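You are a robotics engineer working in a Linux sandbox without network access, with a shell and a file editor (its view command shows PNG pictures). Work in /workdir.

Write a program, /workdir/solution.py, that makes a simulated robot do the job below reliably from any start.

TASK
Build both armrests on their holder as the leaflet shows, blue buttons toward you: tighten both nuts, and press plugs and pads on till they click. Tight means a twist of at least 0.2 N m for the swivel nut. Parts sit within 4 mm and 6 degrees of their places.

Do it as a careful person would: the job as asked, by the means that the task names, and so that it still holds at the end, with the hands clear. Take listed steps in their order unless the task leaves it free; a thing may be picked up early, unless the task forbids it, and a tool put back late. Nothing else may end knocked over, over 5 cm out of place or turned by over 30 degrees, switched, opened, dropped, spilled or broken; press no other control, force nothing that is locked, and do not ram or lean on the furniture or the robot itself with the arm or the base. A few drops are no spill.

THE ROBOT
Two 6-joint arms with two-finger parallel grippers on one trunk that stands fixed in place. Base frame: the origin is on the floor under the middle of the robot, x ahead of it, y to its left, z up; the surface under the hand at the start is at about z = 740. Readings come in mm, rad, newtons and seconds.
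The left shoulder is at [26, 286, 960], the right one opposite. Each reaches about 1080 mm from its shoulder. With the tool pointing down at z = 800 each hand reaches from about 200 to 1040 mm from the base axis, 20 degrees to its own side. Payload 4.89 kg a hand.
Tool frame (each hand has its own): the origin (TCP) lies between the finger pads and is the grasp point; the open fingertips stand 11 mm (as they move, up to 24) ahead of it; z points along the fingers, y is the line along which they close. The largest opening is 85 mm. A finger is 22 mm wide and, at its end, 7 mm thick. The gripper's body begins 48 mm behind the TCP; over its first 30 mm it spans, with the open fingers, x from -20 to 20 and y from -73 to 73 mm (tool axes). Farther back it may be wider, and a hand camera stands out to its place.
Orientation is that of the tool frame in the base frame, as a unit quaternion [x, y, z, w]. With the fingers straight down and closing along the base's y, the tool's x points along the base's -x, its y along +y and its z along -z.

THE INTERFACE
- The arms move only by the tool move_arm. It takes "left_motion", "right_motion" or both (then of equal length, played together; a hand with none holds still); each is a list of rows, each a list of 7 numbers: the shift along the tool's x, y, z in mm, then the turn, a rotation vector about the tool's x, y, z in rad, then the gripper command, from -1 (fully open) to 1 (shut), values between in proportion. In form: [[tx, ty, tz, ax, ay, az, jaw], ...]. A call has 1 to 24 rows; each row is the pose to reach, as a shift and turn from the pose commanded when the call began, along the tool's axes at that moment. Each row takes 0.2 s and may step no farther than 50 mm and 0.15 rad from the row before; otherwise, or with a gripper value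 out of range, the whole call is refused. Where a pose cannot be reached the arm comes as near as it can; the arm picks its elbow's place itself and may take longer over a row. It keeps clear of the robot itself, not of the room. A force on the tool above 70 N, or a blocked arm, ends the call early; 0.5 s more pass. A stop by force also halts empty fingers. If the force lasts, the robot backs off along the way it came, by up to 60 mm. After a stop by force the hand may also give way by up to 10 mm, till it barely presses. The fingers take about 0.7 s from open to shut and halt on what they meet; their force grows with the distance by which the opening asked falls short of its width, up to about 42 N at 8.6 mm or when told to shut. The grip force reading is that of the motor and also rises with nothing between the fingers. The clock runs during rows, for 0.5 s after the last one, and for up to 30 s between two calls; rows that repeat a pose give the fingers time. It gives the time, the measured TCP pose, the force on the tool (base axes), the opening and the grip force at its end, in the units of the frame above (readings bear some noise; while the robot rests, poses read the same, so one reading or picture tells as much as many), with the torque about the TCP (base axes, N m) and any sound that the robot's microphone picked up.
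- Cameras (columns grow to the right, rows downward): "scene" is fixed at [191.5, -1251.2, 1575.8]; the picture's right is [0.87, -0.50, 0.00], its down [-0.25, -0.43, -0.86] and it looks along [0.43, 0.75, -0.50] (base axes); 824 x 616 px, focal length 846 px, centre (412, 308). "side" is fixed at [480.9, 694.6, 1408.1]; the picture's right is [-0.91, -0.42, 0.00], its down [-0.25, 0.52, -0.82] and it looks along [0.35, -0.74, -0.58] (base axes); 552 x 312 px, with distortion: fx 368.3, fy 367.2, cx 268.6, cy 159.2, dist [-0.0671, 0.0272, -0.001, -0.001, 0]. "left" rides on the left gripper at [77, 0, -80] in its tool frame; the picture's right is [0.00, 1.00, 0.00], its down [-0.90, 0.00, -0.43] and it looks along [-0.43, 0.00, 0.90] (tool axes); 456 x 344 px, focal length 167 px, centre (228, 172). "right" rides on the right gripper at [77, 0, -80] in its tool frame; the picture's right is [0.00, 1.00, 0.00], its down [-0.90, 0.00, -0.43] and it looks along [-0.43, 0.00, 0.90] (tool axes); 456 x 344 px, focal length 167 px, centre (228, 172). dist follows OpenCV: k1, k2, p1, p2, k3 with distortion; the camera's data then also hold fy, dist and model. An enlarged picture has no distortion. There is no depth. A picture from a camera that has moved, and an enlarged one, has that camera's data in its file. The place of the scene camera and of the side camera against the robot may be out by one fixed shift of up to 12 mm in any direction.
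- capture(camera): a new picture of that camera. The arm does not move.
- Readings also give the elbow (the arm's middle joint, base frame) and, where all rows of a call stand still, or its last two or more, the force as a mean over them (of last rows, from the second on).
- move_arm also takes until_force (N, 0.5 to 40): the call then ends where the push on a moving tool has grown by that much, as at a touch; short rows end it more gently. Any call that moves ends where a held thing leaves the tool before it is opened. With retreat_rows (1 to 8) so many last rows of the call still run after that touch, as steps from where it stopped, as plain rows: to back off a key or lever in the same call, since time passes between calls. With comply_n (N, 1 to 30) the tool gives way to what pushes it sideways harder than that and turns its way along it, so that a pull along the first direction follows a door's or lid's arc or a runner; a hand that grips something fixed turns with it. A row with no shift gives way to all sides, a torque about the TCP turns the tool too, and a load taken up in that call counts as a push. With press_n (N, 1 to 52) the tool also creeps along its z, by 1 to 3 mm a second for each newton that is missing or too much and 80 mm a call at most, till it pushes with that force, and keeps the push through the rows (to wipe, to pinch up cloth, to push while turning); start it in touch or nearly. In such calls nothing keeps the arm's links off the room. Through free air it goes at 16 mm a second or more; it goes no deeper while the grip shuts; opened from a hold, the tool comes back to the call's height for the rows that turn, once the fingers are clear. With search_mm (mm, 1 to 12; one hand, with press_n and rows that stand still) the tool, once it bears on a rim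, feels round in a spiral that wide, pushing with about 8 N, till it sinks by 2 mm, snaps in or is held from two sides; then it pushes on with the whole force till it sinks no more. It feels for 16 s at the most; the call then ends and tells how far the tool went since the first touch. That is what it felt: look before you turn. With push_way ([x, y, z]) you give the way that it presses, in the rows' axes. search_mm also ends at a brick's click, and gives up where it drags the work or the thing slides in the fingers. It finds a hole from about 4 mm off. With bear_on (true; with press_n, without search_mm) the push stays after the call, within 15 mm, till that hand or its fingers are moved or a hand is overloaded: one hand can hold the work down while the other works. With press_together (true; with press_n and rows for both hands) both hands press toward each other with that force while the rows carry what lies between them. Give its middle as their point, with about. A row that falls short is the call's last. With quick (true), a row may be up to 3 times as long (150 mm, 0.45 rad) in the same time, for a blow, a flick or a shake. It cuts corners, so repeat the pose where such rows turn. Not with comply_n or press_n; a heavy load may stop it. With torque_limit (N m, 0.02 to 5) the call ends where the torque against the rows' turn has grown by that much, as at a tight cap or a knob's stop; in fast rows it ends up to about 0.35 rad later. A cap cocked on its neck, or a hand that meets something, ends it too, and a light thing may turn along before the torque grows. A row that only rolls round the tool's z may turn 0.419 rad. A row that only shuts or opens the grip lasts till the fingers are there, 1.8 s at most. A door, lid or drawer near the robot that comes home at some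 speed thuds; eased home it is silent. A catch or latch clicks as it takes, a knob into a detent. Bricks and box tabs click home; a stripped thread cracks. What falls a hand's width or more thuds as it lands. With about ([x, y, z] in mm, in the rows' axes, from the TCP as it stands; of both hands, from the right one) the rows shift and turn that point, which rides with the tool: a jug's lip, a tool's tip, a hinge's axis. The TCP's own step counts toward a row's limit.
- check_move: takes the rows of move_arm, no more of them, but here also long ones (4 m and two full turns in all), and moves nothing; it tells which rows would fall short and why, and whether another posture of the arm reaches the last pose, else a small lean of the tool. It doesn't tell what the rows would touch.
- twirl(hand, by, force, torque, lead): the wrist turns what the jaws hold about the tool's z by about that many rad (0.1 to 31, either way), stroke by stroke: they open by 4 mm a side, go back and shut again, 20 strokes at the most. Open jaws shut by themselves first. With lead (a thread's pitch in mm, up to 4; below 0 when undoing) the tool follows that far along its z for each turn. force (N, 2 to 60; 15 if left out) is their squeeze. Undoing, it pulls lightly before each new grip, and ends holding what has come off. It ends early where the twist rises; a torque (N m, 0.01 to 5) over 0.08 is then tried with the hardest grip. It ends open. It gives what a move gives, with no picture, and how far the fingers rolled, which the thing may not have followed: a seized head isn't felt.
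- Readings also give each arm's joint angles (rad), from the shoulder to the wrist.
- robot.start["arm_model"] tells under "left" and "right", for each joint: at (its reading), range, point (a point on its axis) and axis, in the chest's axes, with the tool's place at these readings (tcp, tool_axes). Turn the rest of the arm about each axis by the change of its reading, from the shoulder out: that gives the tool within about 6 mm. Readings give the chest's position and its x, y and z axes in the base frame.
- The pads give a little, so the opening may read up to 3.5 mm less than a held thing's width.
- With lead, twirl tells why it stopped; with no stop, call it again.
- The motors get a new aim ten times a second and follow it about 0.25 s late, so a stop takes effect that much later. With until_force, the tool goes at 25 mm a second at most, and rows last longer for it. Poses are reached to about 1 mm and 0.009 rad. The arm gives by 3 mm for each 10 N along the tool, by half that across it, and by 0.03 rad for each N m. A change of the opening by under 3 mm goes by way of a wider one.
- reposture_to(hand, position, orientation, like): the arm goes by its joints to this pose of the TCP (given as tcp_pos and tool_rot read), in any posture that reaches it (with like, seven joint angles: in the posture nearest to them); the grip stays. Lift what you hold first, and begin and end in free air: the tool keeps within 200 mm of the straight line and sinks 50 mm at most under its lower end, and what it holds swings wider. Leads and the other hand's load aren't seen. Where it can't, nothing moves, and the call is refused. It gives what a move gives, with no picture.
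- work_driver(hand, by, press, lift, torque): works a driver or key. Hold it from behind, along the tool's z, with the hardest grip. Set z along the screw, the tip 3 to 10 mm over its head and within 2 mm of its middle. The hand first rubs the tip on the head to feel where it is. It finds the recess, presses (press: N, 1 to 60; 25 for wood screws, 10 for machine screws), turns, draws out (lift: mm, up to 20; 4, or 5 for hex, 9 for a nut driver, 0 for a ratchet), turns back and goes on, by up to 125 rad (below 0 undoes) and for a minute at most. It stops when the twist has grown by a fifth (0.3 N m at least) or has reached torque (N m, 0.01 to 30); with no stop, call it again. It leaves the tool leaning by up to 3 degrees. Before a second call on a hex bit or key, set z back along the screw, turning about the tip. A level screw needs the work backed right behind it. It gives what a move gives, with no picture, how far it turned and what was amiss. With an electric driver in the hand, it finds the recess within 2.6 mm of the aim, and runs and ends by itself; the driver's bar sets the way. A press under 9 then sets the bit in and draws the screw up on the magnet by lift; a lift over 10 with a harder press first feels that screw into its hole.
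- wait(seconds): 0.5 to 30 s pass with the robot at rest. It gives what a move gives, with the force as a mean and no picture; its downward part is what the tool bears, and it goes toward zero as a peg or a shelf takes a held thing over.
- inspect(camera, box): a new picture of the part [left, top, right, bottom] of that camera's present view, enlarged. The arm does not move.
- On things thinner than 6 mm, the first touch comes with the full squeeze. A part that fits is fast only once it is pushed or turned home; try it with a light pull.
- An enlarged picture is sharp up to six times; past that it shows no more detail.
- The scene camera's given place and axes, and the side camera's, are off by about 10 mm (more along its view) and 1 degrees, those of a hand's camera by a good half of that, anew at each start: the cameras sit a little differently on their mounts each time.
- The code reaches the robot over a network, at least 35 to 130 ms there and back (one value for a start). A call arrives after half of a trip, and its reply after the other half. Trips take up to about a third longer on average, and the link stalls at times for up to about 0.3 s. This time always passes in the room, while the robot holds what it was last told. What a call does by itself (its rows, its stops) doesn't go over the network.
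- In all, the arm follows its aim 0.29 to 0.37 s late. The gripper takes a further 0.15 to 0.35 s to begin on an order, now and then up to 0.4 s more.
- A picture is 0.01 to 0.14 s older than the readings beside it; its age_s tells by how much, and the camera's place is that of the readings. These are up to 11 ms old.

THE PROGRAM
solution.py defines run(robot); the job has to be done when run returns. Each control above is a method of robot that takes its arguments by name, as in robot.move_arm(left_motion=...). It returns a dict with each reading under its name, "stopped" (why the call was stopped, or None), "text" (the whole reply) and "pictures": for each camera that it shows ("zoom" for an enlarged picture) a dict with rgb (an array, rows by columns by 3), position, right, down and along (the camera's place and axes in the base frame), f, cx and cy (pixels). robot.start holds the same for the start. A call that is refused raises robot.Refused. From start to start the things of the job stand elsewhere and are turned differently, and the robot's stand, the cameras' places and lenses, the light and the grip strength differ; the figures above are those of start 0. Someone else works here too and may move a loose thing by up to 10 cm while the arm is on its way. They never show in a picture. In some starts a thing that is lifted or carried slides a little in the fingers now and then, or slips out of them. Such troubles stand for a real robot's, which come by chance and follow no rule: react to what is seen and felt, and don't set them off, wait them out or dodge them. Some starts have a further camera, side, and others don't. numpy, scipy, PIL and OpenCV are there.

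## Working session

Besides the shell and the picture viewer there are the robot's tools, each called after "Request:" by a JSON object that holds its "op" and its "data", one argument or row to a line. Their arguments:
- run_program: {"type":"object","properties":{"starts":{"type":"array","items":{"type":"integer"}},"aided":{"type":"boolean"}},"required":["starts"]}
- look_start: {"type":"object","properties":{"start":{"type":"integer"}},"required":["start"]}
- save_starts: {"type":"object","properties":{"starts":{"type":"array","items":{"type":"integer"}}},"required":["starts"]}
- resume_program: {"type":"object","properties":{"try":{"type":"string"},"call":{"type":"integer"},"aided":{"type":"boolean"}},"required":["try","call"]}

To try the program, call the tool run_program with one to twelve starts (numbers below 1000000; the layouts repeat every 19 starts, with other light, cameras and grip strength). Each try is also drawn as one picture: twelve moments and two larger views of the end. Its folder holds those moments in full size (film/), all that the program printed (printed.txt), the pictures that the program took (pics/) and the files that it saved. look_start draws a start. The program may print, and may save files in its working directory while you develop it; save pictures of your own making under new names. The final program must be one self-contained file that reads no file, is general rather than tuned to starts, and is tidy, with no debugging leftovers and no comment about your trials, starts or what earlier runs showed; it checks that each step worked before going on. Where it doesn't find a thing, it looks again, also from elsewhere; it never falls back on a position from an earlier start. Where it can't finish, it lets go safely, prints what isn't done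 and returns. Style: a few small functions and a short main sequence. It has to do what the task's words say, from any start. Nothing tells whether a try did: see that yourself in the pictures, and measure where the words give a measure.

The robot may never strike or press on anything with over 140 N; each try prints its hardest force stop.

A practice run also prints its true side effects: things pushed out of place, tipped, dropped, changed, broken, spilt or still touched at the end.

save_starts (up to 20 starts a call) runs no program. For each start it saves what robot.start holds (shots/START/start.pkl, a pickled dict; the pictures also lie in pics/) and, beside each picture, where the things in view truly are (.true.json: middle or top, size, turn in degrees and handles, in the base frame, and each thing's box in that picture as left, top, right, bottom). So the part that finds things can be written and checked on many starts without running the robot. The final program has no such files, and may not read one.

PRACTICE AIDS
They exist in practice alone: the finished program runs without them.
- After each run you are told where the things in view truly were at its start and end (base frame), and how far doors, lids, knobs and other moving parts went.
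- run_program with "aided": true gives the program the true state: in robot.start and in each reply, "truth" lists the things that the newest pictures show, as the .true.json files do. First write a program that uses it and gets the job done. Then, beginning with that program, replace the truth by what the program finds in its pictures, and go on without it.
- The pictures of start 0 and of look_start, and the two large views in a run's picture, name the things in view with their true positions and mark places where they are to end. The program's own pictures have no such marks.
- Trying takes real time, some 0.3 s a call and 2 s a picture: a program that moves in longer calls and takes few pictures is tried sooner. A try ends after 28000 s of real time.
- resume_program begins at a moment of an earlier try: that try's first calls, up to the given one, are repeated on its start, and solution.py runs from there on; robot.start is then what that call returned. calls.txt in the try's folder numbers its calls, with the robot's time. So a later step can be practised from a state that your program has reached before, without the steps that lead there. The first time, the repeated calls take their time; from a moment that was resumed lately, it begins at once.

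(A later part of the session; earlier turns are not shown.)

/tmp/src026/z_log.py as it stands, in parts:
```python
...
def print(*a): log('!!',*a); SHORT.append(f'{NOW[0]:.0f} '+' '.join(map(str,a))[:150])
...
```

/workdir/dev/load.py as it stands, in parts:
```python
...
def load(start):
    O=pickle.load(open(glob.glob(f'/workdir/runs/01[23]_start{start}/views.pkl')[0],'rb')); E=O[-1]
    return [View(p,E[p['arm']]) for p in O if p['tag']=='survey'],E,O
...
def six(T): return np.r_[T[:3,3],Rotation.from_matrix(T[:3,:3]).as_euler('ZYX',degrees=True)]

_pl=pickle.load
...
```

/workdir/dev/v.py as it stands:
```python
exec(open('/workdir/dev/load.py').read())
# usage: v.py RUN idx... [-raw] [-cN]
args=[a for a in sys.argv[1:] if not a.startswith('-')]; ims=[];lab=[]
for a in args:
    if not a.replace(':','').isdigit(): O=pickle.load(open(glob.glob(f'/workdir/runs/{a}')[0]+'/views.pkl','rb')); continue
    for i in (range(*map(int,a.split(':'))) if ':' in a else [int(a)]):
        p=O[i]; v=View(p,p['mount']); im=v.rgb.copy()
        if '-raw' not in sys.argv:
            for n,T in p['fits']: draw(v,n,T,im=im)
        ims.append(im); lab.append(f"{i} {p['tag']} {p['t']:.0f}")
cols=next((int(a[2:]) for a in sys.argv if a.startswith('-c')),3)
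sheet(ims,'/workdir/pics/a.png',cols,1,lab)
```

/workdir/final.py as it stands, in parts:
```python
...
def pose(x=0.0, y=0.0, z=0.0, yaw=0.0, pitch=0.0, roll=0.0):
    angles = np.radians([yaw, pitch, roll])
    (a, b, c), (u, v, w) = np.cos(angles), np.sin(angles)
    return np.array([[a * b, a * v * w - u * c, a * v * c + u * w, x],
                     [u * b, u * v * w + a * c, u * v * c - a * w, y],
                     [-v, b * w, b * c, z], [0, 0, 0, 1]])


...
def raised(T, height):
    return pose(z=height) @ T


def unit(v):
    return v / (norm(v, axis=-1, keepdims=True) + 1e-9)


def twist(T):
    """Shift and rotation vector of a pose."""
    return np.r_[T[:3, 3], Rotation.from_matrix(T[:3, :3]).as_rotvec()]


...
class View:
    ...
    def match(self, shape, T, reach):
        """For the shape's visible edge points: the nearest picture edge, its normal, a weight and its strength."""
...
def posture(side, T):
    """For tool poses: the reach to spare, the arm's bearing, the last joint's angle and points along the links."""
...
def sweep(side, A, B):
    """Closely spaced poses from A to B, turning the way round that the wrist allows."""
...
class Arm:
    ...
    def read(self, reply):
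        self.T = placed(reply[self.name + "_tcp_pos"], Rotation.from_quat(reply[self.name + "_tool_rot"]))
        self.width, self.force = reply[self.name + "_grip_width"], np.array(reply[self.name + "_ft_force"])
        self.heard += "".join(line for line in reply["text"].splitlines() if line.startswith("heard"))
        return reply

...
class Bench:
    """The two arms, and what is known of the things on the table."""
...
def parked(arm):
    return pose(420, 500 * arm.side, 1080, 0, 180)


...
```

```bash
cd /workdir; awk '/== plate 1/{f=1} f{print}' runs/027_start307/log.txt | cut -c1-240 | head -80; grep -h -A3 STRAIGHTEN runs/027_*/log.txt | grep -v "^--" | cut -c1-120 | head -20
```

```text
954#457 == plate 1 cpu 55
954#457 put_on plate arm1 cost 7 w48 L0/0 from [953.2 259.5 739.7  -0.2   0.    0. ] to [851.5  84.2 909.7   0.4   0.    0. ]
966#461   close 106 [-0.1  0.   0.  -0.2] 0.44
974#464   took w 48.1 25.7
977#465 ==== DROP plate [894.5 180.3 907.8  -0.   -0.2  -0. ]
978#466     left [894.8 180.2 931.2] w 62.8  ['heard: thud'] 
988#471 !! Looking again: the plate is not in the fingers.
995#475   seen 107 plate [858.5  83.7 905.3   0.6] 0.13
995#475   seen 108 plate [858.5  83.7 905.3   0.6] 0.1
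1008#482   seen 109 plate [852.5  84.4 902.1   0.8] 0.05
1008#482   seen 110 plate [852.5  84.4 902.1   0.8] 0.11
1008#482   seen 111 plate [852.5  84.4 902.1   0.8] 0.11
1022#489   examine 112 plate [852.  84. 919.] [] cpu 72 [([894.0, 179.0, 749.0], [48.0, 150.0, 19.0]), ([850.0, -105.0, 919.0], [48.0, 150.0, 19.0])]
1067#501     search plate (0,) [([894.0, 180.0, 749.0], 0.46), ([897.0, 207.0, 763.0], 0.13), ([814.0, 185.0, 763.0], 0.05)]
1089#510   examine 119 plate [894. 180. 749.] [(array([894. , 179.1, 740.1,  -0.4,  -0.3,  -2. ]), array([894., 179., 749.]))] cpu 78 [([894.0, 179.0, 749.0], [48.0, 150.0, 19.0]), ([850.0, -105.0, 919.0], [48.0, 150.0, 19.0])]
1089#510 update 115 4 () missing [] cpu 78
1089#510 == plate 1 cpu 78
1089#510 restage plate arm1 cost 21 w10 L2/0 from [894.  179.1 740.1  -0.4  -0.3  -2. ] to [823.3 248.  739.7 120.    0.    0. ]
1096#512   close 122 [ 0.  -0.2 -0.   0. ] 0.42
1104#515   took w 10.3 25.5
1107#516     left [838.3 183.9 881.7] w 0.2 stopped in row 12 (left hand): the held thing left the tool; the commanded pose is now the measured one [] 
1110#518 !! Looking again: the plate is not in the fingers.
1120#522   seen 123 plate [851.6  84.  902.2   0.4] 0.13
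1120#522   seen 124 plate [851.6  84.  902.2   0.4] 0.11
1133#529   seen 125 plate [852.1  84.2 902.3   0.7] 0.05
1133#529   seen 126 plate [852.1  84.2 902.3   0.7] 0.11
1133#529   seen 127 plate [852.1  84.2 902.3   0.7] 0.11
1146#536   examine 128 plate [852.  84. 919.] [] cpu 94 [([850.0, 180.0, 749.0], [48.0, 150.0, 19.0]), ([850.0, -105.0, 919.0], [48.0, 150.0, 19.0])]
1183#546     search plate (0,) [([850.0, 180.0, 749.0], 0.46), ([847.0, 162.0, 749.0], 0.15), ([841.0, 206.0, 763.0], 0.11)]
1196#553   examine 135 plate [850. 180. 749.] [(array([850.2, 179.9, 739.9,   7.2,  -0.4,  -1.6]), array([850., 180., 749.]))] cpu 99 [([850.0, 180.0, 749.0], [48.0, 150.0, 19.0]), ([850.0, -105.0, 919.0], [48.0, 150.0, 19.0])]
1196#553 update 131 4 () missing [] cpu 99
1196#553 == plate 1 cpu 99
1196#553 restage plate arm1 cost 26 w48 L10/10 from [850.2 179.9 739.9   7.2  -0.4  -1.6] to [773.3 248.  739.7  -0.    0.   -0. ]
1206#556   close 138 [-0.2  0.4  0.  -0.4] 0.49
1214#559   took w 48.4 26.2
1219#560     left [801.6 213.9 978.6] w 0.1 stopped in row 20 (left hand): the held thing left the tool; the commanded pose is now the measured one ['heard: thud'] 
1223#562 !! Looking again: the plate is not in the fingers.
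1236#571     search plate (0,) [([808.0, 249.0, 749.0], 0.53), ([817.0, 281.0, 763.0], 0.25), ([788.0, 285.0, 763.0], 0.23)]
1256#579   examine 143 plate [808. 249. 749.] [(array([807.6, 249.6, 758. ,  -8.5,   0. , 180. ]), array([808., 250., 749.]))] cpu 106 [([807.0, 249.0, 749.0], [48.0, 150.0, 19.0]), ([850.0, -105.0, 919.0], [48.0, 150.0, 19.0])]
1256#579 update 139 4 () missing [] cpu 106
1256#579 == plate 1 cpu 106
1256#579 restage plate arm-1 cost 50 w48 L60/75 from [807.6 249.6 758.   -8.5   0.  180. ] to [692.6 251.2 796.3 -30.   45.    0. ]
1272#583   close 146 [-0.2  0.1  0.  -0.1] 0.45
1279#586   took w 47.9 25.7
1289#590   held 147 [ 0.1  0.   1.  -0.1  0.6 -0.3] err [-1.1  0.2  0.3]
1293#593     lower 118.5 [ 5.8 -1.4] F [ 0.5 -0.5 -0.1] 
1300#597   held 148 [ 1.7 -0.   0.   0.  -0.3 -0.1] err [ 0.2  1.4 -0.1]
1306#601     lower 186.0 [-56.3  15.1] F [-0.2  0.2 -0.1] 
1309#603     lower 190.0 [-40.2  22.8] F [-0.4  1.  -0.9] 
1313#605 !! Looking again: something lies under the plate.
1334#618     search plate (0,) [([726.0, 370.0, 749.0], 0.36), ([705.0, 373.0, 763.0], 0.14), ([708.0, 439.0, 763.0], 0.13)]
1351#627   examine 153 plate [705. 373. 763.] [(array([ 726.3,  366.6,  774.9,   76.6,  -14.7, -178.2]), array([727., 369., 766.]))] cpu 114 [([726.0, 369.0, 766.0], [48.0, 150.0, 19.0]), ([850.0, -105.0, 919.0], [48.0, 150.0, 19.0])]
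1351#627 update 149 4 () missing [] cpu 114
1351#627 == plate 1 cpu 114
1351#627 restage plate arm1 cost 61 w48 L55/65 from [ 726.3  366.6  774.9   76.6  -14.7 -178.2] to [ 744.9  267.3  792.3 -120.   -45.    -0. ]
1361#630   close 156 [-0.6  0.  -0.2  0. ] 0.58
1369#633   took w 48.2 25.5
1375#636   held 157 [-0.4  0.   0.2 -0.2 -0.2 -0.6] err [1.  0.2 0.5]
1381#638     lower 19.8 [-0.3  0.7] F [ 1.3  0.3 -1.5] 
1388#641   held 158 [-0.1  0.   0.3  0.2 -0.4 -0.3] err [ 0.4  0.6 -1.4]
1393#643     lower 2.9 [ 0.5 -0.3] F [ 0.2  0.1 -1.6] 
1399#647 !! Looking again: something lies under the plate.
1409#655 update 159 4 () missing [] cpu 116
1409#655 == plate 1 cpu 116
1409#655 restage plate arm1 cost 71 w48 L55/65 from [ 726.2  366.   774.9   76.6  -14.7 -178.2] to [ 744.9  267.3  792.3 -120.   -45.    -0. ]
1415#657   close 163 [0.9 0.9 0.2 0.1] 0.58
1422#660   took w 48.0 25.9
1429#663   held 164 [-0.5  0.   0.4 -0.1 -0.2 -0.3] err [-0.1  0.7  0. ]
1435#665     lower 21.4 [-0.4 -0.1] F [ 0.1  0.5 -1. ] 
1442#668   held 165 [-0.2 -0.   0.2  0.  -0.4 -0.1] err [ 0.4  0.  -1.3]
1446#670     lower 4.7 [-0.5  0.4] F [-0.3  0.  -0.8] 
1452#674 !! Looking again: something lies under the plate.
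1463#682 update 166 4 () missing [] cpu 118
1463#682 == plate 1 cpu 118
1463#682 restage plate arm1 cost 81 w48 L55/65 from [ 727.2  366.7  774.9   76.5  -14.7 -178.2] to [ 744.9  267.3  792.3 -120.   -45.    -0. ]
1468#684   close 170 [ 2.6 -0.4  0.7 -0.1] 0.57
1475#687   took w 48.2 26.4
1482#690   held 171 [-0.3 -0.   0.1 -0.1 -0.2 -0.1] err [-0.   1.1  0.1]
1488#692     lower 20.5 [ 0.4 -1.3] F [ 0.   0.  -1.3] 
1495#695   held 172 [-0.2  0.   0.2 -0.1 -0.3  0.1] err [-0.6  0.2 -0.6]
2107#801 ==== STRAIGHTEN
2109#802   square [ 7.7  0.  -0.1] [0.03, -0.07, -0.09]
2122#808   seen 182 pad [ 747.5 -255.   920.1   -0.4] 0.71
2122#808   seen 183 pad [ 747.5 -255.   920.1   -0.4] 0.77
2183#835 ==== STRAIGHTEN
2184#836   square [ 4.2 -0.   0.1] [-0.02, 0.02, -0.06]
2195#842   seen 188 pad [751.5 -65.3 920.2   0.1] 0.63
2195#842   seen 189 pad [751.5 -65.3 920.2   0.1] 0.59
1997#768 ==== STRAIGHTEN
1998#769   square [ 4.1  0.  -0.2] [0.02, -0.03, -0.02]
2009#775   seen 175 pad [ 798.9 -255.4  920.3  179.3] 0.53
2009#775   seen 176 pad [ 798.9 -255.4  920.3  179.3] 0.64
2064#798 ==== STRAIGHTEN
2065#799   square [ 7.1 -0.   0.1] [0.07, -0.01, -0.12]
2076#805   seen 181 pad [802.1 -66.6 920.8  -0.5] 0.71
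2076#805   seen 182 pad [802.1 -66.6 920.8  -0.5] 0.68
2335#950 ==== STRAIGHTEN
2336#951   square [ 4.8  0.  -0.1] [0.0, -0.03, -0.11]
2348#957   seen 225 pad [ 848.8 -155.2  919.8    0.1] 0.62
2348#957   seen 226 pad [ 848.8 -155.2  919.8    0.1] 0.72
```

```bash
cd /workdir; export OMP_NUM_THREADS=1 OPENBLAS_NUM_THREADS=1; cat > /tmp/q.py <<'E'
exec(open('/workdir/dev/load.py').read())
O=pickle.load(open('runs/027_start307/views.pkl','rb'))
for i in (146,147,148,156,157,158,164):
    T=O[i]['tool']; s=1 if O[i]['arm']=='left' else -1; p=posture(s,T)
    print(i,O[i]['arm'],six(T),'z',T[:3,2]*10,'x',T[:3,0]*10,'spare,bearing,roll',np.array(p[:3]),'wrist',p[3][0],'bend',p[3][2],'end',p[3][5],'elbow',p[3][-1])
    print('   ',np.round(T[:3,3],1).tolist(),np.round(Rotation.from_matrix(T[:3,:3]).as_quat(),4).tolist())
S=pickle.load(open('shots/0/start.pkl','rb'))
import json; print(json.dumps(S['arm_model']['left'])[:1800])
E
python /tmp/q.py; python dev/v.py 027_start307 146:149 156:159; ls runs/027_start307/film
```

```text
146 right [724.7 261.1 812.   -8.6 -60.1 179.9] z [ 8.6 -1.3 -5. ] x [ 4.9 -0.7  8.7] spare,bearing,roll [  47.3   48.2 -142.7] wrist [517.4 292.7 932.7] bend [469.  238.6 863.9] end [568.9 149.3 863.9] elbow [ 325.9 -122.6 1047.9]
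    [724.7, 261.1, 812.0] [0.8632, -0.065, 0.4991, 0.038]
147 right [ 669.4  266.5  941.6  161.2   67.4 -179.8] z [ 8.7 -3.  -3.8] x [-3.6  1.2 -9.2] spare,bearing,roll [50.9 53.3 50.4] wrist [ 458.2  339.3 1034.8] bend [409.9 274.4 976. ] end [517.4 194.4 976. ] elbow [ 286.9 -115.2 1109.8]
    [669.4, 266.5, 941.6] [0.137, 0.8208, -0.092, 0.5469]
148 right [ 713.7  264.8  960.3 -113.3   14.8  175.5] z [ 0.3  2.6 -9.6] x [-3.8 -8.9 -2.5] spare,bearing,roll [ -0.   35.2 -31. ] wrist [ 706.7  200.8 1193.6] bend [ 626.4  144.1 1175.6] end [ 703.7   34.6 1175.6] elbow [ 381.8 -192.7 1067.8]
    [713.7, 264.8, 960.3] [-0.549, 0.825, 0.103, 0.086]
156 left [ 739.5  419.2  834.1 -100.5  -55.1  177.1] z [-2.  -8.  -5.7] x [-1.  -5.6  8.2] spare,bearing,roll [146.   25.  -37.1] wrist [787.5 612.  972.3] bend [ 720.3  580.6 1039.4] end [ 663.6  702.  1039.4] elbow [ 336.8  549.3 1231.1]
    [739.5, 419.2, 834.1] [-0.5578, 0.6887, -0.2789, -0.3698]
157 left [ 739.   257.7  882.5 -120.9   64.1  179. ] z [ 4.5  7.8 -4.4] x [-2.2 -3.7 -9. ] spare,bearing,roll [254.8 -20.1 -68.1] wrist [630.8  68.8 988.2] bend [542.1 101.2 955.3] end [588.1 227.1 955.3] elbow [ 326.4  322.7 1254. ]
    [739.0, 257.7, 882.5] [-0.422, 0.735, 0.268, 0.458]
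158 left [ 729.4  380.   825.3 -100.3  -55.5  177.4] z [-1.9 -8.  -5.7] x [-1.  -5.6  8.2] spare,bearing,roll [169.7  22.7 -39.6] wrist [775.7 574.1 962.3] bend [ 705.7  544.8 1027.4] end [ 654.   668.4 1027.4] elbow [ 333.   534.2 1241.6]
    [729.4, 380.0, 825.3] [-0.559, 0.686, -0.283, -0.37]
164 left [ 738.9  257.1  882.3 -120.4   63.9  179.4] z [ 4.5  7.8 -4.4] x [-2.2 -3.8 -9. ] spare,bearing,roll [254.4 -20.1 -68.6] wrist [631.1  68.4 988.7] bend [542.3 100.9 956.4] end [588.3 226.7 956.4] elbow [ 325.9  322.7 1254.4]
    [738.9, 257.1, 882.3] [-0.424, 0.7349, 0.267, 0.457]
{"at": [0.24627, 0.09233, 0.0, 1.65492, 1.74777, 1.57045, 0.24609], "range": [[-2.96706, 2.96706], [-1.65806, 1.95477], [0.0, 0.0], [0.03491, 2.86234], [-1.15192, 4.76475], [-2.96706, 2.96706], [-3.05433, 3.05433]], "point": [[60.0, 420.0, 0.0], [26.4, 286.2, 0.0], [26.4, 286.2, 0.0], [96.3, 403.6, 423.2], [470.6, 309.6, 354.3], [439.6, 186.4, 354.3], [536.6, 162.0, 254.4]], "axis": [[0.0, 0.0, -1.0], [0.2438, 0.9698, 0.0], [0.0, 0.0, 0.0], [0.2438, 0.9698, 0.0], [-0.2438, -0.9698, 0.0], [0.9698, -0.2438, 0.0003], [-0.0003, 0.0004, 1.0]], "slides": [false, false, false, false, false, false, false], "tcp": [536.7, 161.9, 112.3], "tool_axes": [[-1.0, 0.0002, -0.0003], [0.0002, 1.0, -0.0004], [0.0003, -0.0004, -1.0]]}
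00_0s.png
01_45s.png
02_121s.png
03_175s.png
04_250s.png
05_398s.png
06_546s.png
07_842s.png
08_984s.png
09_1164s.png
10_1431s.png
11_1670s.png
```

View /workdir/pics/a.png

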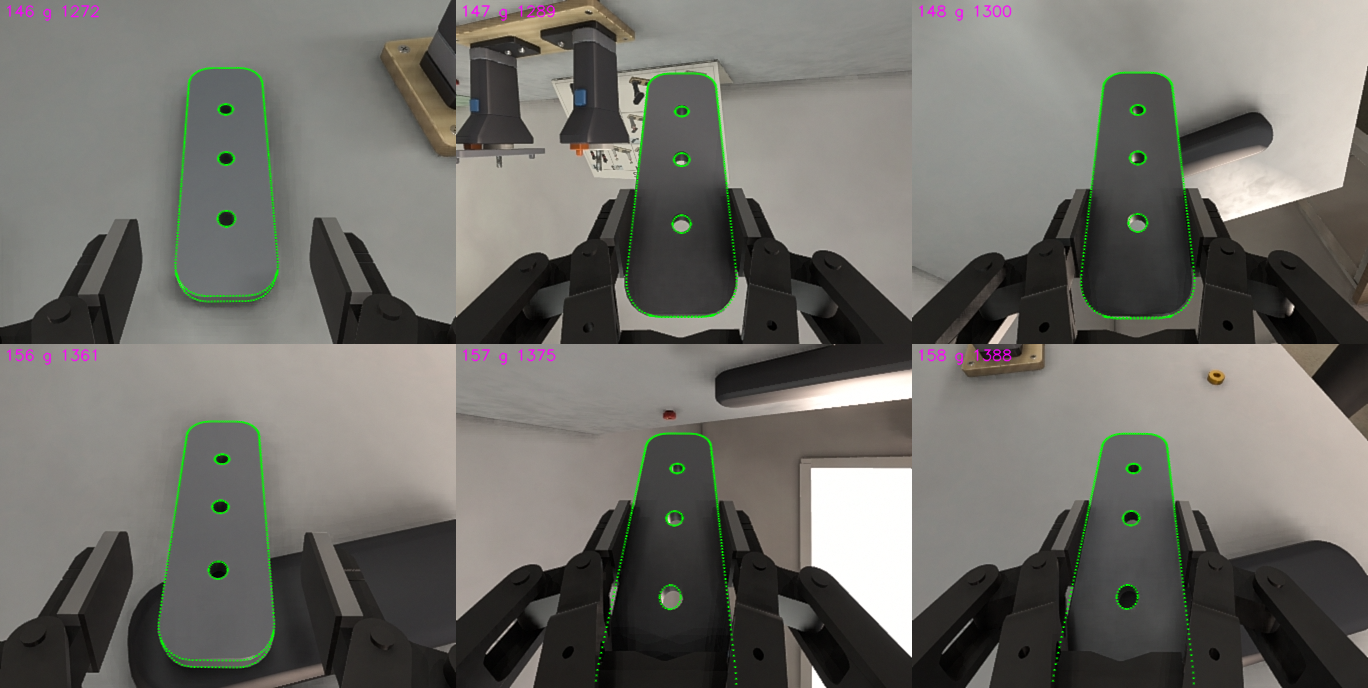

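```bash
cd /workdir; export OMP_NUM_THREADS=1 OPENBLAS_NUM_THREADS=1; cat > /tmp/q.py <<'E'
exec(open('/workdir/dev/load.py').read())
O=pickle.load(open('runs/027_start307/views.pkl','rb'))
g=lambda i:inv(O[i]['fits'][-1][1])@O[i]['tool']
G1=pose(692.6,251.2,796.3,-30,45,0)@g(147); P1=pose(807.6,249.6,758,-8.5,0,180)@g(147)
G2=pose(744.9,267.3,792.3,-120,-45,0)@g(157); P2=pose(726.3,366.6,774.9,76.6,-14.7,-178.2)@g(157)
s=''.join(f'{n}=pose(*{np.round(six(T),2).tolist()})\n' for n,T in dict(G1=G1,P1=P1,G2=G2,P2=P2).items()); print(s)
open('solution.py','w').write(open('final.py').read()+'\n'+s+'''
np.set_printoptions(precision=1,suppress=True,linewidth=200)
def six(T): return np.r_[T[:3,3],Rotation.from_matrix(T[:3,:3]).as_euler('ZYX',degrees=True)]
_read=Arm.read
def _r(self,r):
    self.r=r; 
    if hasattr(self,'aim'):
        t=[l[:420] for l in r['text'].split('\\n') if not re.match(r'(t:|left_|right_|chest|pictur)',l)]
        if t: print('   ',t)
    return _read(self,r)
Arm.read=_r
def run(robot):
    b=Bench(robot)
    def go(arm,T,tag,**k):
        arm.go(T,25,rest=2,**k); print(tag,'off',(arm.T-T)[:3,3],round(np.degrees(norm(twist(inv(T)@arm.T)[3:]))),'q',np.degrees(arm.r[arm.name+'_joint angles']).round())
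    L,R=b.arms[1],b.arms[-1]
    go(R,parked(R),'parkR'); go(L,parked(L),'parkL')
    go(L,raised(P2,150),'P2+150'); go(L,raised(G2,100),'G2+100'); go(L,raised(G2,30),'G2+30'); go(L,G2,'G2',until_force=8)
    go(L,raised(G2,150),'G2+150'); go(L,parked(L),'parkL')
    go(R,raised(P1,250),'P1+250'); go(R,raised(P1,150),'P1+150'); go(R,raised(G1,100),'G1+100'); go(R,raised(G1,30),'G1+30'); go(R,G1,'G1',until_force=8)
''')
E
python /tmp/q.py
```

```text
G1=pose(*[663.69, 267.9, 823.25, 149.76, 75.58, -179.89])
P1=pose(*[765.41, 255.9, 762.55, -8.62, -59.42, -179.55])
G2=pose(*[738.94, 256.98, 800.66, -120.51, 64.79, -179.84])
P2=pose(*[729.44, 379.46, 780.97, -100.8, -55.47, 177.87])
```

Request:
{"op": "run_program", "data": {
  "starts": [307],
  "aided": true
}}

```text
start 307: the program ran to its end; ended at 48 s after 18 calls; force stops 0; side effects: none; picture: runs/028_start307/film.png
truly, at the start (base frame, mm): armrest column middle [1063.0, 382.0, 796.0], turned -153.0 degrees; guide collar middle [712.0, 34.0, 748.0], turned -43.0 degrees; armrest sleeve middle [901.0, 380.0, 821.0], turned 138.0 degrees; swivel latch middle [791.0, 129.0, 753.0], turned -69.0 degrees; swivel disc middle [584.0, 311.0, 744.0], turned -99.0 degrees; swivel plate middle [953.0, 259.0, 749.0], turned -90.0 degrees; brass spacer middle [576.0, 181.0, 744.0], turned 71.0 degrees; armrest column middle [777.0, -197.0, 796.0], turned -17.0 degrees; guide collar middle [608.0, -398.0, 748.0], turned -141.0 degrees; armrest sleeve middle [1069.0, -417.0, 821.0], turned 81.0 degrees; swivel latch middle [761.0, -351.0, 753.0], turned -63.0 degrees; swivel disc middle [826.0, -417.0, 744.0], turned 114.0 degrees; swivel plate middle [922.0, -289.0, 749.0], turned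 -93.0 degrees; brass spacer middle [576.0, -223.0, 744.0], turned -91.0 degrees; glide plug middle [805.0, 415.0, 750.0], turned -3.0 degrees; swivel nut middle [914.0, 512.0, 747.0], turned 97.0 degrees
truly, at the end (base frame, mm): armrest column middle [1063.0, 382.0, 796.0], turned -153.0 degrees; guide collar middle [712.0, 34.0, 748.0], turned -43.0 degrees; armrest sleeve middle [901.0, 380.0, 821.0], turned 138.0 degrees; swivel latch middle [791.0, 129.0, 753.0], turned -69.0 degrees; swivel disc middle [584.0, 311.0, 744.0], turned -99.0 degrees; swivel plate middle [953.0, 259.0, 749.0], turned -90.0 degrees; brass spacer middle [576.0, 181.0, 744.0], turned 71.0 degrees; armrest column middle [777.0, -197.0, 796.0], turned -17.0 degrees; guide collar middle [608.0, -398.0, 748.0], turned -141.0 degrees; armrest sleeve middle [1069.0, -417.0, 821.0], turned 81.0 degrees; swivel latch middle [761.0, -351.0, 753.0], turned -63.0 degrees; swivel disc middle [826.0, -417.0, 744.0], turned 114.0 degrees; swivel plate middle [922.0, -289.0, 749.0], turned -93.0 degrees; brass spacer middle [576.0, -223.0, 744.0], turned -91.0 degrees; glide plug middle [805.0, 415.0, 750.0], turned -3.0 degrees; swivel nut middle [914.0, 512.0, 747.0], turned 97.0 degrees
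 [-0.7  7.2  1.9] 8 q [ 18.  41.   0.  94. 151. 145.  71.]
    ["left hand out of reach, approached as far as the arm can: row 1 (row 1: the arm would meet the robot's body; short by 16.0 mm and 0.017 rad)", "left joints allow a turn about the tool's z of: [0.175, -1.745]"]
G2+30 off [-1.1  6.6 64.8] 7 q [ 19.  42.   0.  94. 151. 146.  71.]
    ["left hand out of reach, approached as far as the arm can: row 1 (row 1: the arm would meet the robot's body; short by 21.0 mm and 0.017 rad)", "left joints allow a turn about the tool's z of: [0.175, -1.745]"]
G2 off [-1.1  6.7 94.8] 7 q [ 19.  42.   0.  94. 151. 146.  71.]
    ["left hand out of reach, approached as far as the arm can: row 1 (row 1: the arm would meet the robot's body; short by 24.0 mm and 0.017 rad)", "left joints allow a turn about the tool's z of: [0.175, -1.745]"]
G2+150 off [ -1.1   6.6 -55.2] 7 q [ 19.  42.   0.  94. 151. 146.  71.]
    ["left joints allow a turn about the tool's z of: [2.443, -3.665]"]
    ["left joints allow a turn about the tool's z of: [2.443, -3.665]"]
parkL off [  2.4   9.9 -39.3] 5 q [-36. -16.   0. 118.  97.  88. -36.]
    ["right joints allow a turn about the tool's z of: [4.014, -2.094]"]
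    ["right joints allow a turn about the tool's z of: [5.585, -0.524]"]
    ["right joints allow a turn about the tool's z of: [5.585, -0.524]"]
P1+250 off [-2.4  1.4 -0.1] 0 q [  46.   68.    0.   30.  143.  134. -145.]
    ["right joints allow a turn about the tool's z of: [5.585, -0.524]"]
P1+150 off [-1.   0.1 -0.2] 0 q [  46.   74.    0.   34.  152.  134. -145.]
    ["right joints allow a turn about the tool's z of: [3.316, -2.618]"]
    ["right hand out of reach, approached as far as the arm can: row 13 (row 13: the arm would meet the robot's body; short by 2.0 mm and 0.07 rad)", "right joints allow a turn about the tool's z of: [2.269, -3.84]"]
G1+100 off [ 8.6 -0.7 -0.5] 20 q [ 52.  68.   0.  46. 154. 145.  44.]
    ["right hand out of reach, approached as far as the arm can: row 1 (row 1: the arm would meet the robot's body; short by 20.0 mm and 0.035 rad)", "right joints allow a turn about the tool's z of: [2.269, -3.84]"]
G1+30 off [ 8.7 -0.8 66.4] 20 q [ 52.  68.   0.  46. 154. 145.  44.]
    ["right hand out of reach, approached as far as the arm can: row 1 (row 1: the arm would meet the robot's body; short by 21.0 mm and 0.052 rad)", "right joints allow a turn about the tool's z of: [2.269, -3.84]"]
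G1 off [ 8.7 -0.9 96.5] 20 q [ 52.  68.   0.  46. 154. 145.  44.]
```

```bash
cd /workdir; cp final.py solution.py; cat >> solution.py <<'E'

import pickle
def run(robot):
    b=Bench(robot); rng=np.random.default_rng(1); out=[]
    for a in b.arms.values(): a.go(parked(a),rest=2)
    while len(out)<900:
        side=1 if len(out)%3 else -1; a=b.arms[side]
        T=pose(rng.uniform(450,1100),rng.uniform(-650,550),rng.uniform(760,950),rng.uniform(0,360),180-rng.choice([-1,1])*rng.uniform(35,76),rng.uniform(-10,10))
        sp,be,ro,links=posture(side,T)
        if sp<4 or abs(ro)>166: continue
        path=sweep(side,a.aim,raised(T,100)); path=[*path[np.linspace(0,len(path)-1,7).astype(int)[1:]],T]
        rows=[]; prev=np.zeros(3)
        for P in path:
            t=twist(inv(a.aim)@P); alt=t[3:]-2*np.pi*unit(t[3:]); prev=t[3:] if norm(t[3:]-prev)<norm(alt-prev) else alt
            rows.append([*t[:3].tolist(),*prev.tolist(),-0.4])
        try: r=robot.check_move(**{a.name+'_motion':rows})['text']
        except robot.Refused as e: r='REF '+str(e)
        out.append((side,T,r))
    pickle.dump(out,open('chk.pkl','wb'))
E
```

```text
(no output)
```

Request:
{"op": "run_program", "data": {
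  "starts": [307],
  "aided": true
}}

```text
start 307: the program ran to its end; ended at 74 s after 902 calls; force stops 0; side effects: none; picture: runs/029_start307/film.png
truly, at the start (base frame, mm): armrest column middle [1063.0, 382.0, 796.0], turned -153.0 degrees; guide collar middle [712.0, 34.0, 748.0], turned -43.0 degrees; armrest sleeve middle [901.0, 380.0, 821.0], turned 138.0 degrees; swivel latch middle [791.0, 129.0, 753.0], turned -69.0 degrees; swivel disc middle [584.0, 311.0, 744.0], turned -99.0 degrees; swivel plate middle [953.0, 259.0, 749.0], turned -90.0 degrees; brass spacer middle [576.0, 181.0, 744.0], turned 71.0 degrees; armrest column middle [777.0, -197.0, 796.0], turned -17.0 degrees; guide collar middle [608.0, -398.0, 748.0], turned -141.0 degrees; armrest sleeve middle [1069.0, -417.0, 821.0], turned 81.0 degrees; swivel latch middle [761.0, -351.0, 753.0], turned -63.0 degrees; swivel disc middle [826.0, -417.0, 744.0], turned 114.0 degrees; swivel plate middle [922.0, -289.0, 749.0], turned -93.0 degrees; brass spacer middle [576.0, -223.0, 744.0], turned -91.0 degrees; glide plug middle [805.0, 415.0, 750.0], turned -3.0 degrees; swivel nut middle [914.0, 512.0, 747.0], turned 97.0 degrees
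truly, at the end (base frame, mm): armrest column middle [1063.0, 382.0, 796.0], turned -153.0 degrees; guide collar middle [712.0, 34.0, 748.0], turned -43.0 degrees; armrest sleeve middle [901.0, 380.0, 821.0], turned 138.0 degrees; swivel latch middle [791.0, 129.0, 753.0], turned -69.0 degrees; swivel disc middle [584.0, 311.0, 744.0], turned -99.0 degrees; swivel plate middle [953.0, 259.0, 749.0], turned -90.0 degrees; brass spacer middle [576.0, 181.0, 744.0], turned 71.0 degrees; armrest column middle [777.0, -197.0, 796.0], turned -17.0 degrees; guide collar middle [608.0, -398.0, 748.0], turned -141.0 degrees; armrest sleeve middle [1069.0, -417.0, 821.0], turned 81.0 degrees; swivel latch middle [761.0, -351.0, 753.0], turned -63.0 degrees; swivel disc middle [826.0, -417.0, 744.0], turned 114.0 degrees; swivel plate middle [922.0, -289.0, 749.0], turned -93.0 degrees; brass spacer middle [576.0, -223.0, 744.0], turned -91.0 degrees; glide plug middle [805.0, 415.0, 750.0], turned -3.0 degrees; swivel nut middle [914.0, 512.0, 747.0], turned 97.0 degrees
```

```bash
cd /workdir; cp final.py solution.py; export OMP_NUM_THREADS=1 OPENBLAS_NUM_THREADS=1; cat > dev/chk.py <<'E'
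exec(open('/workdir/dev/load.py').read())
D=_pl(open('runs/029_start307/chk.pkl','rb'))
C=Counter(re.sub(r'[-\d.]+','N',r)[:200] for s,T,r in D)
for k,v in C.most_common(14): print(v,k)
rows=[]
for s,T,r in D:
    sp,be,ro,L=posture(s,T); b=np.radians(be); across=np.array([-np.sin(b),np.cos(b),0]); fold=np.degrees(np.arcsin(s*T[:3,2]@across))
    fore=unit(L[5]-L[-1]); ahead=unit(L[0]-L[2]); q4=np.degrees(np.arctan2(np.cross(fore,ahead)@across,fore@ahead))
    rows.append((s,fold,q4,ro,sp,'body' in r,'short' in r and 'row' in r and 'body' not in r))
A=np.array(rows,float); np.save('/tmp/A.npy',A)
im=np.full((760,1500,3),255,np.uint8)
for s,fold,q4,ro,sp,body,other in rows:
    c=(0,0,255) if body else (255,0,0) if other else (0,160,0)
    cv2.circle(im,(int(370+2*ro*s),int(380-4.5*fold)),3,c,-1); cv2.circle(im,(int(1150+2.5*q4),int(380-4.5*fold)),3,c,-1)
for f in range(-80,81,20): cv2.putText(im,str(f),(735,int(384-4.5*f)),0,.5,(0,0,0)); cv2.line(im,(0,int(380-4.5*f)),(1500,int(380-4.5*f)),(220,220,220))
cv2.line(im,(370,0),(370,760),(200,200,200)); cv2.line(im,(1150,0),(1150,760),(200,200,200))
cv2.imwrite('pics/a.png',im)
E
python dev/chk.py
```

```text
853 every row is in reach
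19 left hand would fall short: row N, N (row N: the arm would meet the robot's body; short by N mm and N rad; no clear posture reaches the last pose from here; it does with the tool turned by [N, N, N] r
9 right hand would fall short: row N, N (row N: the arm would meet the robot's body; short by N mm and N rad; no clear posture reaches the last pose from here; it does with the tool turned by [N, N, N] 
5 left hand would fall short: row N, N, N (row N: the arm would meet the robot's body; short by N mm and N rad; another posture of the arm reaches the last pose)
3 left hand would fall short: row N, N (row N: the arm would meet the robot's body; short by N mm and N rad; another posture of the arm reaches the last pose)
3 left hand would fall short: row N, N, N (row N: the arm would meet the robot's body; short by N mm and N rad; no clear posture reaches the last pose from here; it does with the tool turned by [N, N, N
2 right hand would fall short: row N, N, N (row N: the arm would meet the robot's body; short by N mm and N rad; another posture of the arm reaches the last pose)
2 left hand would fall short: row N (row N: the arm would meet the robot's body; short by N mm and N rad; no clear posture reaches the last pose from here; it does with the tool turned by [N, N, N] rad 
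1 right hand would fall short: row N, N (row N: the arm would meet the robot's body; short by N mm and N rad; another posture of the arm reaches the last pose)
1 left hand would fall short: row N (row N: the arm would meet the robot's body; short by N mm and N rad; another posture of the arm reaches the last pose)
1 right hand would fall short: row N, N, N (row N: the arm would meet the robot's body; short by N mm and N rad; no clear posture reaches the last pose from here; it does with the tool turned by [N, N, 
1 left hand would fall short: row N (row N: the arm would meet the other arm; short by N mm and N rad; another posture of the arm reaches the last pose)
```

View /workdir/pics/a.png

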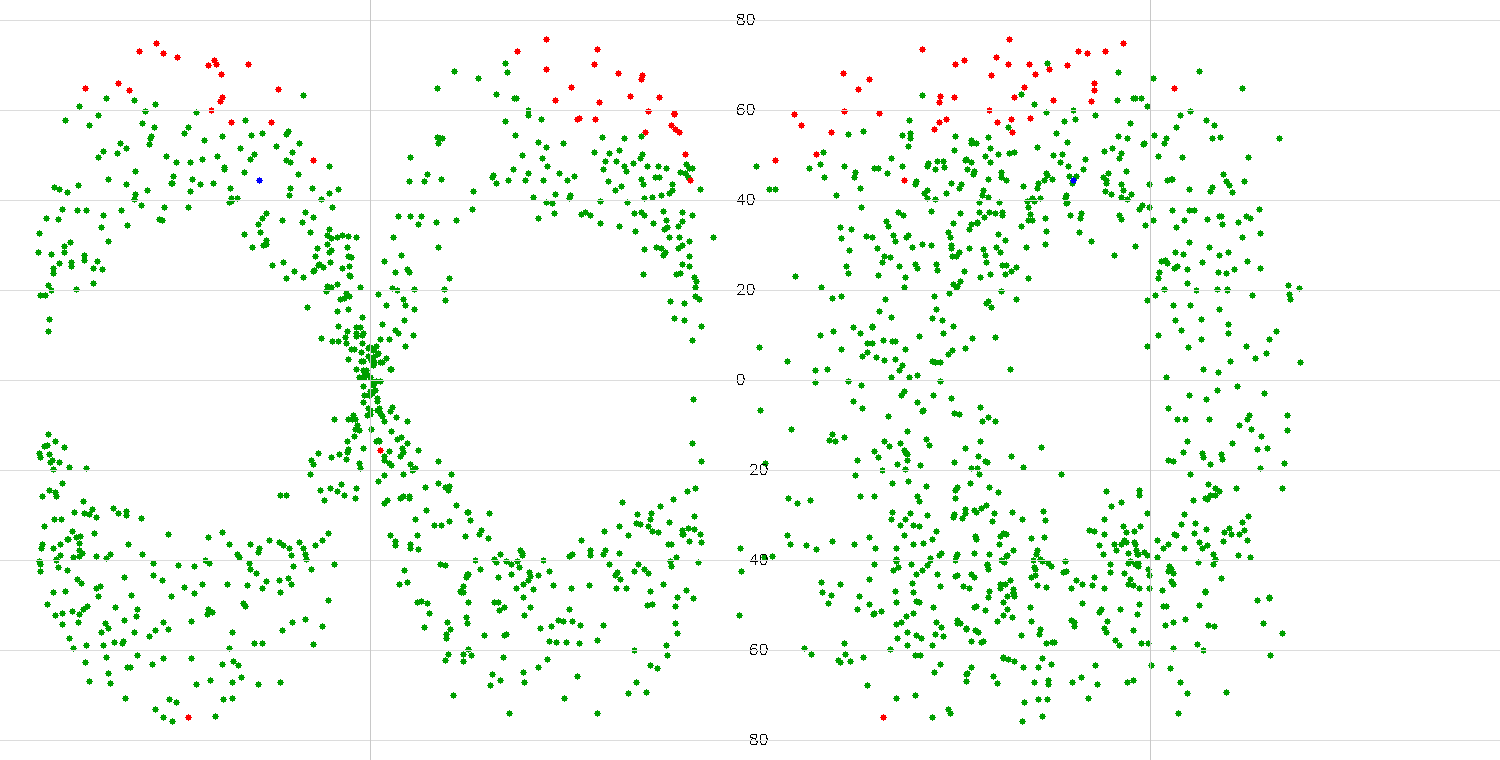

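```bash
cd /workdir; export OMP_NUM_THREADS=1 OPENBLAS_NUM_THREADS=1; cat >> dev/chk.py <<'E'
for (s,T,r),a in zip(D,A):
    if a[5] and a[1]<56 or a[6]: print(a[:5],six(T),r[:130])
E
python dev/chk.py | tail -n +13; cat dev/plan4.py; grep -n "posture(" src/[a-h]_*.py | cut -c1-150; grep -n "free_spots" src/*.py dev/*.py | cut -c1-120
```

```text
[  1.   44.3 -98.2 160.   63.9] [ 750.3 -212.7  811.     4.5  -71.1  178.5] left hand would fall short: row 5, 6, 7 (row 5: the arm would meet the robot's body; short by 22.0 mm and 0.087 rad; another postu
[  1.  -15.6 155.5   5.5 657.1] [ 451.6  514.2  864.5 -156.6   74.3  176.6] left hand would fall short: row 5, 6, 7 (row 5: the arm would meet the robot's body; short by 19.0 mm and 0.209 rad; no clear post
[  1.   55.  -55.2 137.8   7.4] [1033.1  341.9  855.6   57.2  -65.   179.2] left hand would fall short: row 6, 7 (row 6: the arm would meet the robot's body; short by 69.0 mm and 0.262 rad; another posture 
[   1.    50.1 -133.4  157.9  379.8] [455.  -51.3 905.8   7.5 -74.2 170.8] left hand would fall short: row 5, 6, 7 (row 5: the arm would meet the robot's body; short by 17.0 mm and 0.105 rad; another postu
[   1.   -75.1 -106.7  -90.7  601.1] [ 529.   445.2  798.7  -44.3  -74.9 -170.6] left hand would fall short: row 7 (row 7: the arm would meet the robot's body; short by 7.0 mm and 0.0 rad; no clear posture reach
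[   1.    55.  -127.6  154.9  251. ] [742.8 234.3 801.8  45.6 -74.6 172.5] left hand would fall short: row 5, 6, 7 (row 5: the arm would meet the robot's body; short by 19.0 mm and 0.105 rad; another postu
[  1.   55.7 -86.1 152.6  27.8] [896.3  -7.2 791.6  29.  -72.6 179.9] left hand would fall short: row 5, 6, 7 (row 5: the arm would meet the robot's body; short by 8.0 mm and 0.035 rad; another postur
[  1.   44.2 -30.5 -55.4   7.9] [ 628.3 -357.1  798.6 -175.5   47.3  172.6] left hand would fall short: row 6 (row 6: the arm would meet the other arm; short by 11.0 mm and 0.017 rad; another posture of the
[   1.    48.8 -149.7  -28.2  517. ] [ 461.5  198.4  815.  -160.1   67.6 -179.7] left hand would fall short: row 7 (row 7: the arm would meet the robot's body; short by 17.0 mm and 0.0 rad; no clear posture reac
__name__='x'; exec(open('/workdir/dev/box1.py').read())
import warnings; warnings.simplefilter('ignore')
rng=np.random.default_rng(int(os.environ.get('S',0)))
trace=[]
def restage(b,m):
    tilt=np.degrees(np.arccos(m.goal[2,2].clip(-1,1))); same=abs(m.goal[2,:3]@m.thing.T[2,:3])>0.999 and m.goal[2,:3]@m.thing.T[2,:3]>0
    trace.append((m.thing.name[:3] if m.thing is not th else '')+('=' if same else '')+f't{tilt:.0f}')
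    T=m.goal
    if tilt>1 and not same:   # falls to the nearest rest
        R=rests(m.thing.name,UPRIGHT+KINDS[m.thing.name].falls,5); A=alike(m.thing.name,T)
        r=max(R,key=lambda r:max(np.trace(r[:3,:3].T@a[:3,:3]) for a in A)); T=pose(*apply(T,SHAPES[m.thing.name].middle)[:2])@r
    m.thing.T=T
def shove(b,thing):
    r=shoving(thing,b.things())
    if not r: raise Setback('NONE')
    trace.append('sh'); thing.T=pose(*(r[2]-r[1])[:2,3]*0.85)@thing.T
for name in sys.argv[1:]:
  for tilt in KINDS[name].falls+UPRIGHT:
    line=''; t0=time.process_time()
    for k in range(int(os.environ.get('N',4))):
        lay=rng.integers(19); side=int(rng.choice([-1,1])); b=scene(lay,name,side)
        th=b.due(name)[side]; p0=th.middle; p1=b.seat(name,side)[:3,3]; b.loose.remove(th)
        for _ in range(200):
            p=p0+(p1-p0)*rng.random()+rng.normal(0,50,3)
            th.T=pose(p[0],p[1],0,rng.random()*360)@rests(name,[tilt],360)[0]
            if all(SHAPES[o.name].distance(apply(inv(o.T)@th.T,SHAPES[name].skin)).min()>1 for o in b.things()): break
        b.loose.append(th); rel=(th.middle-b.fixed['holder'].middle)[:2].round().astype(int); trace.clear()
        try:
            for it in range(7):
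                if stands(th) and plan_step(b,th,side,b.things()): break
                set_aside(b,th,side if stands(th) else (1 if th.middle[1]>0 else -1))
            else: trace.append('LOOP')
        except Setback: trace.append('NONE')
        line+=' | '+(f'L{lay} {rel[0]},{rel[1]} ' if len(trace)>3 or 'NONE' in trace else '')+' '.join(trace)
    print(name,tilt,line,f'{time.process_time()-t0:.0f}s',flush=True)
src/d_arm.py:24:def posture(side, T):
src/d_arm.py:46:        lack = (2 - posture(side, T)[0]).clip(0)
src/d_arm.py:57:    _, bearing, roll, _ = posture(side, np.array([A, B]))
src/d_arm.py:72:    links = posture(side, poses)[3]
src/d_arm.py:177:    return next((T for T in options if posture(side, T)[0] > 10), within_reach(side, options[-1]))
src/f_plan.py:62:    spare, _, roll, _ = posture(side, visits(poses[cost < np.inf], rise))
src/h_job.py:283:    return pose(*point, posture(side, T)[1], 180)
src/f_plan.py:132:def free_spots(thing, things, side):
src/f_plan.py:156:    name, spots, around = thing.name, free_spots(thing, things, side), range(0, 360, 30)
```

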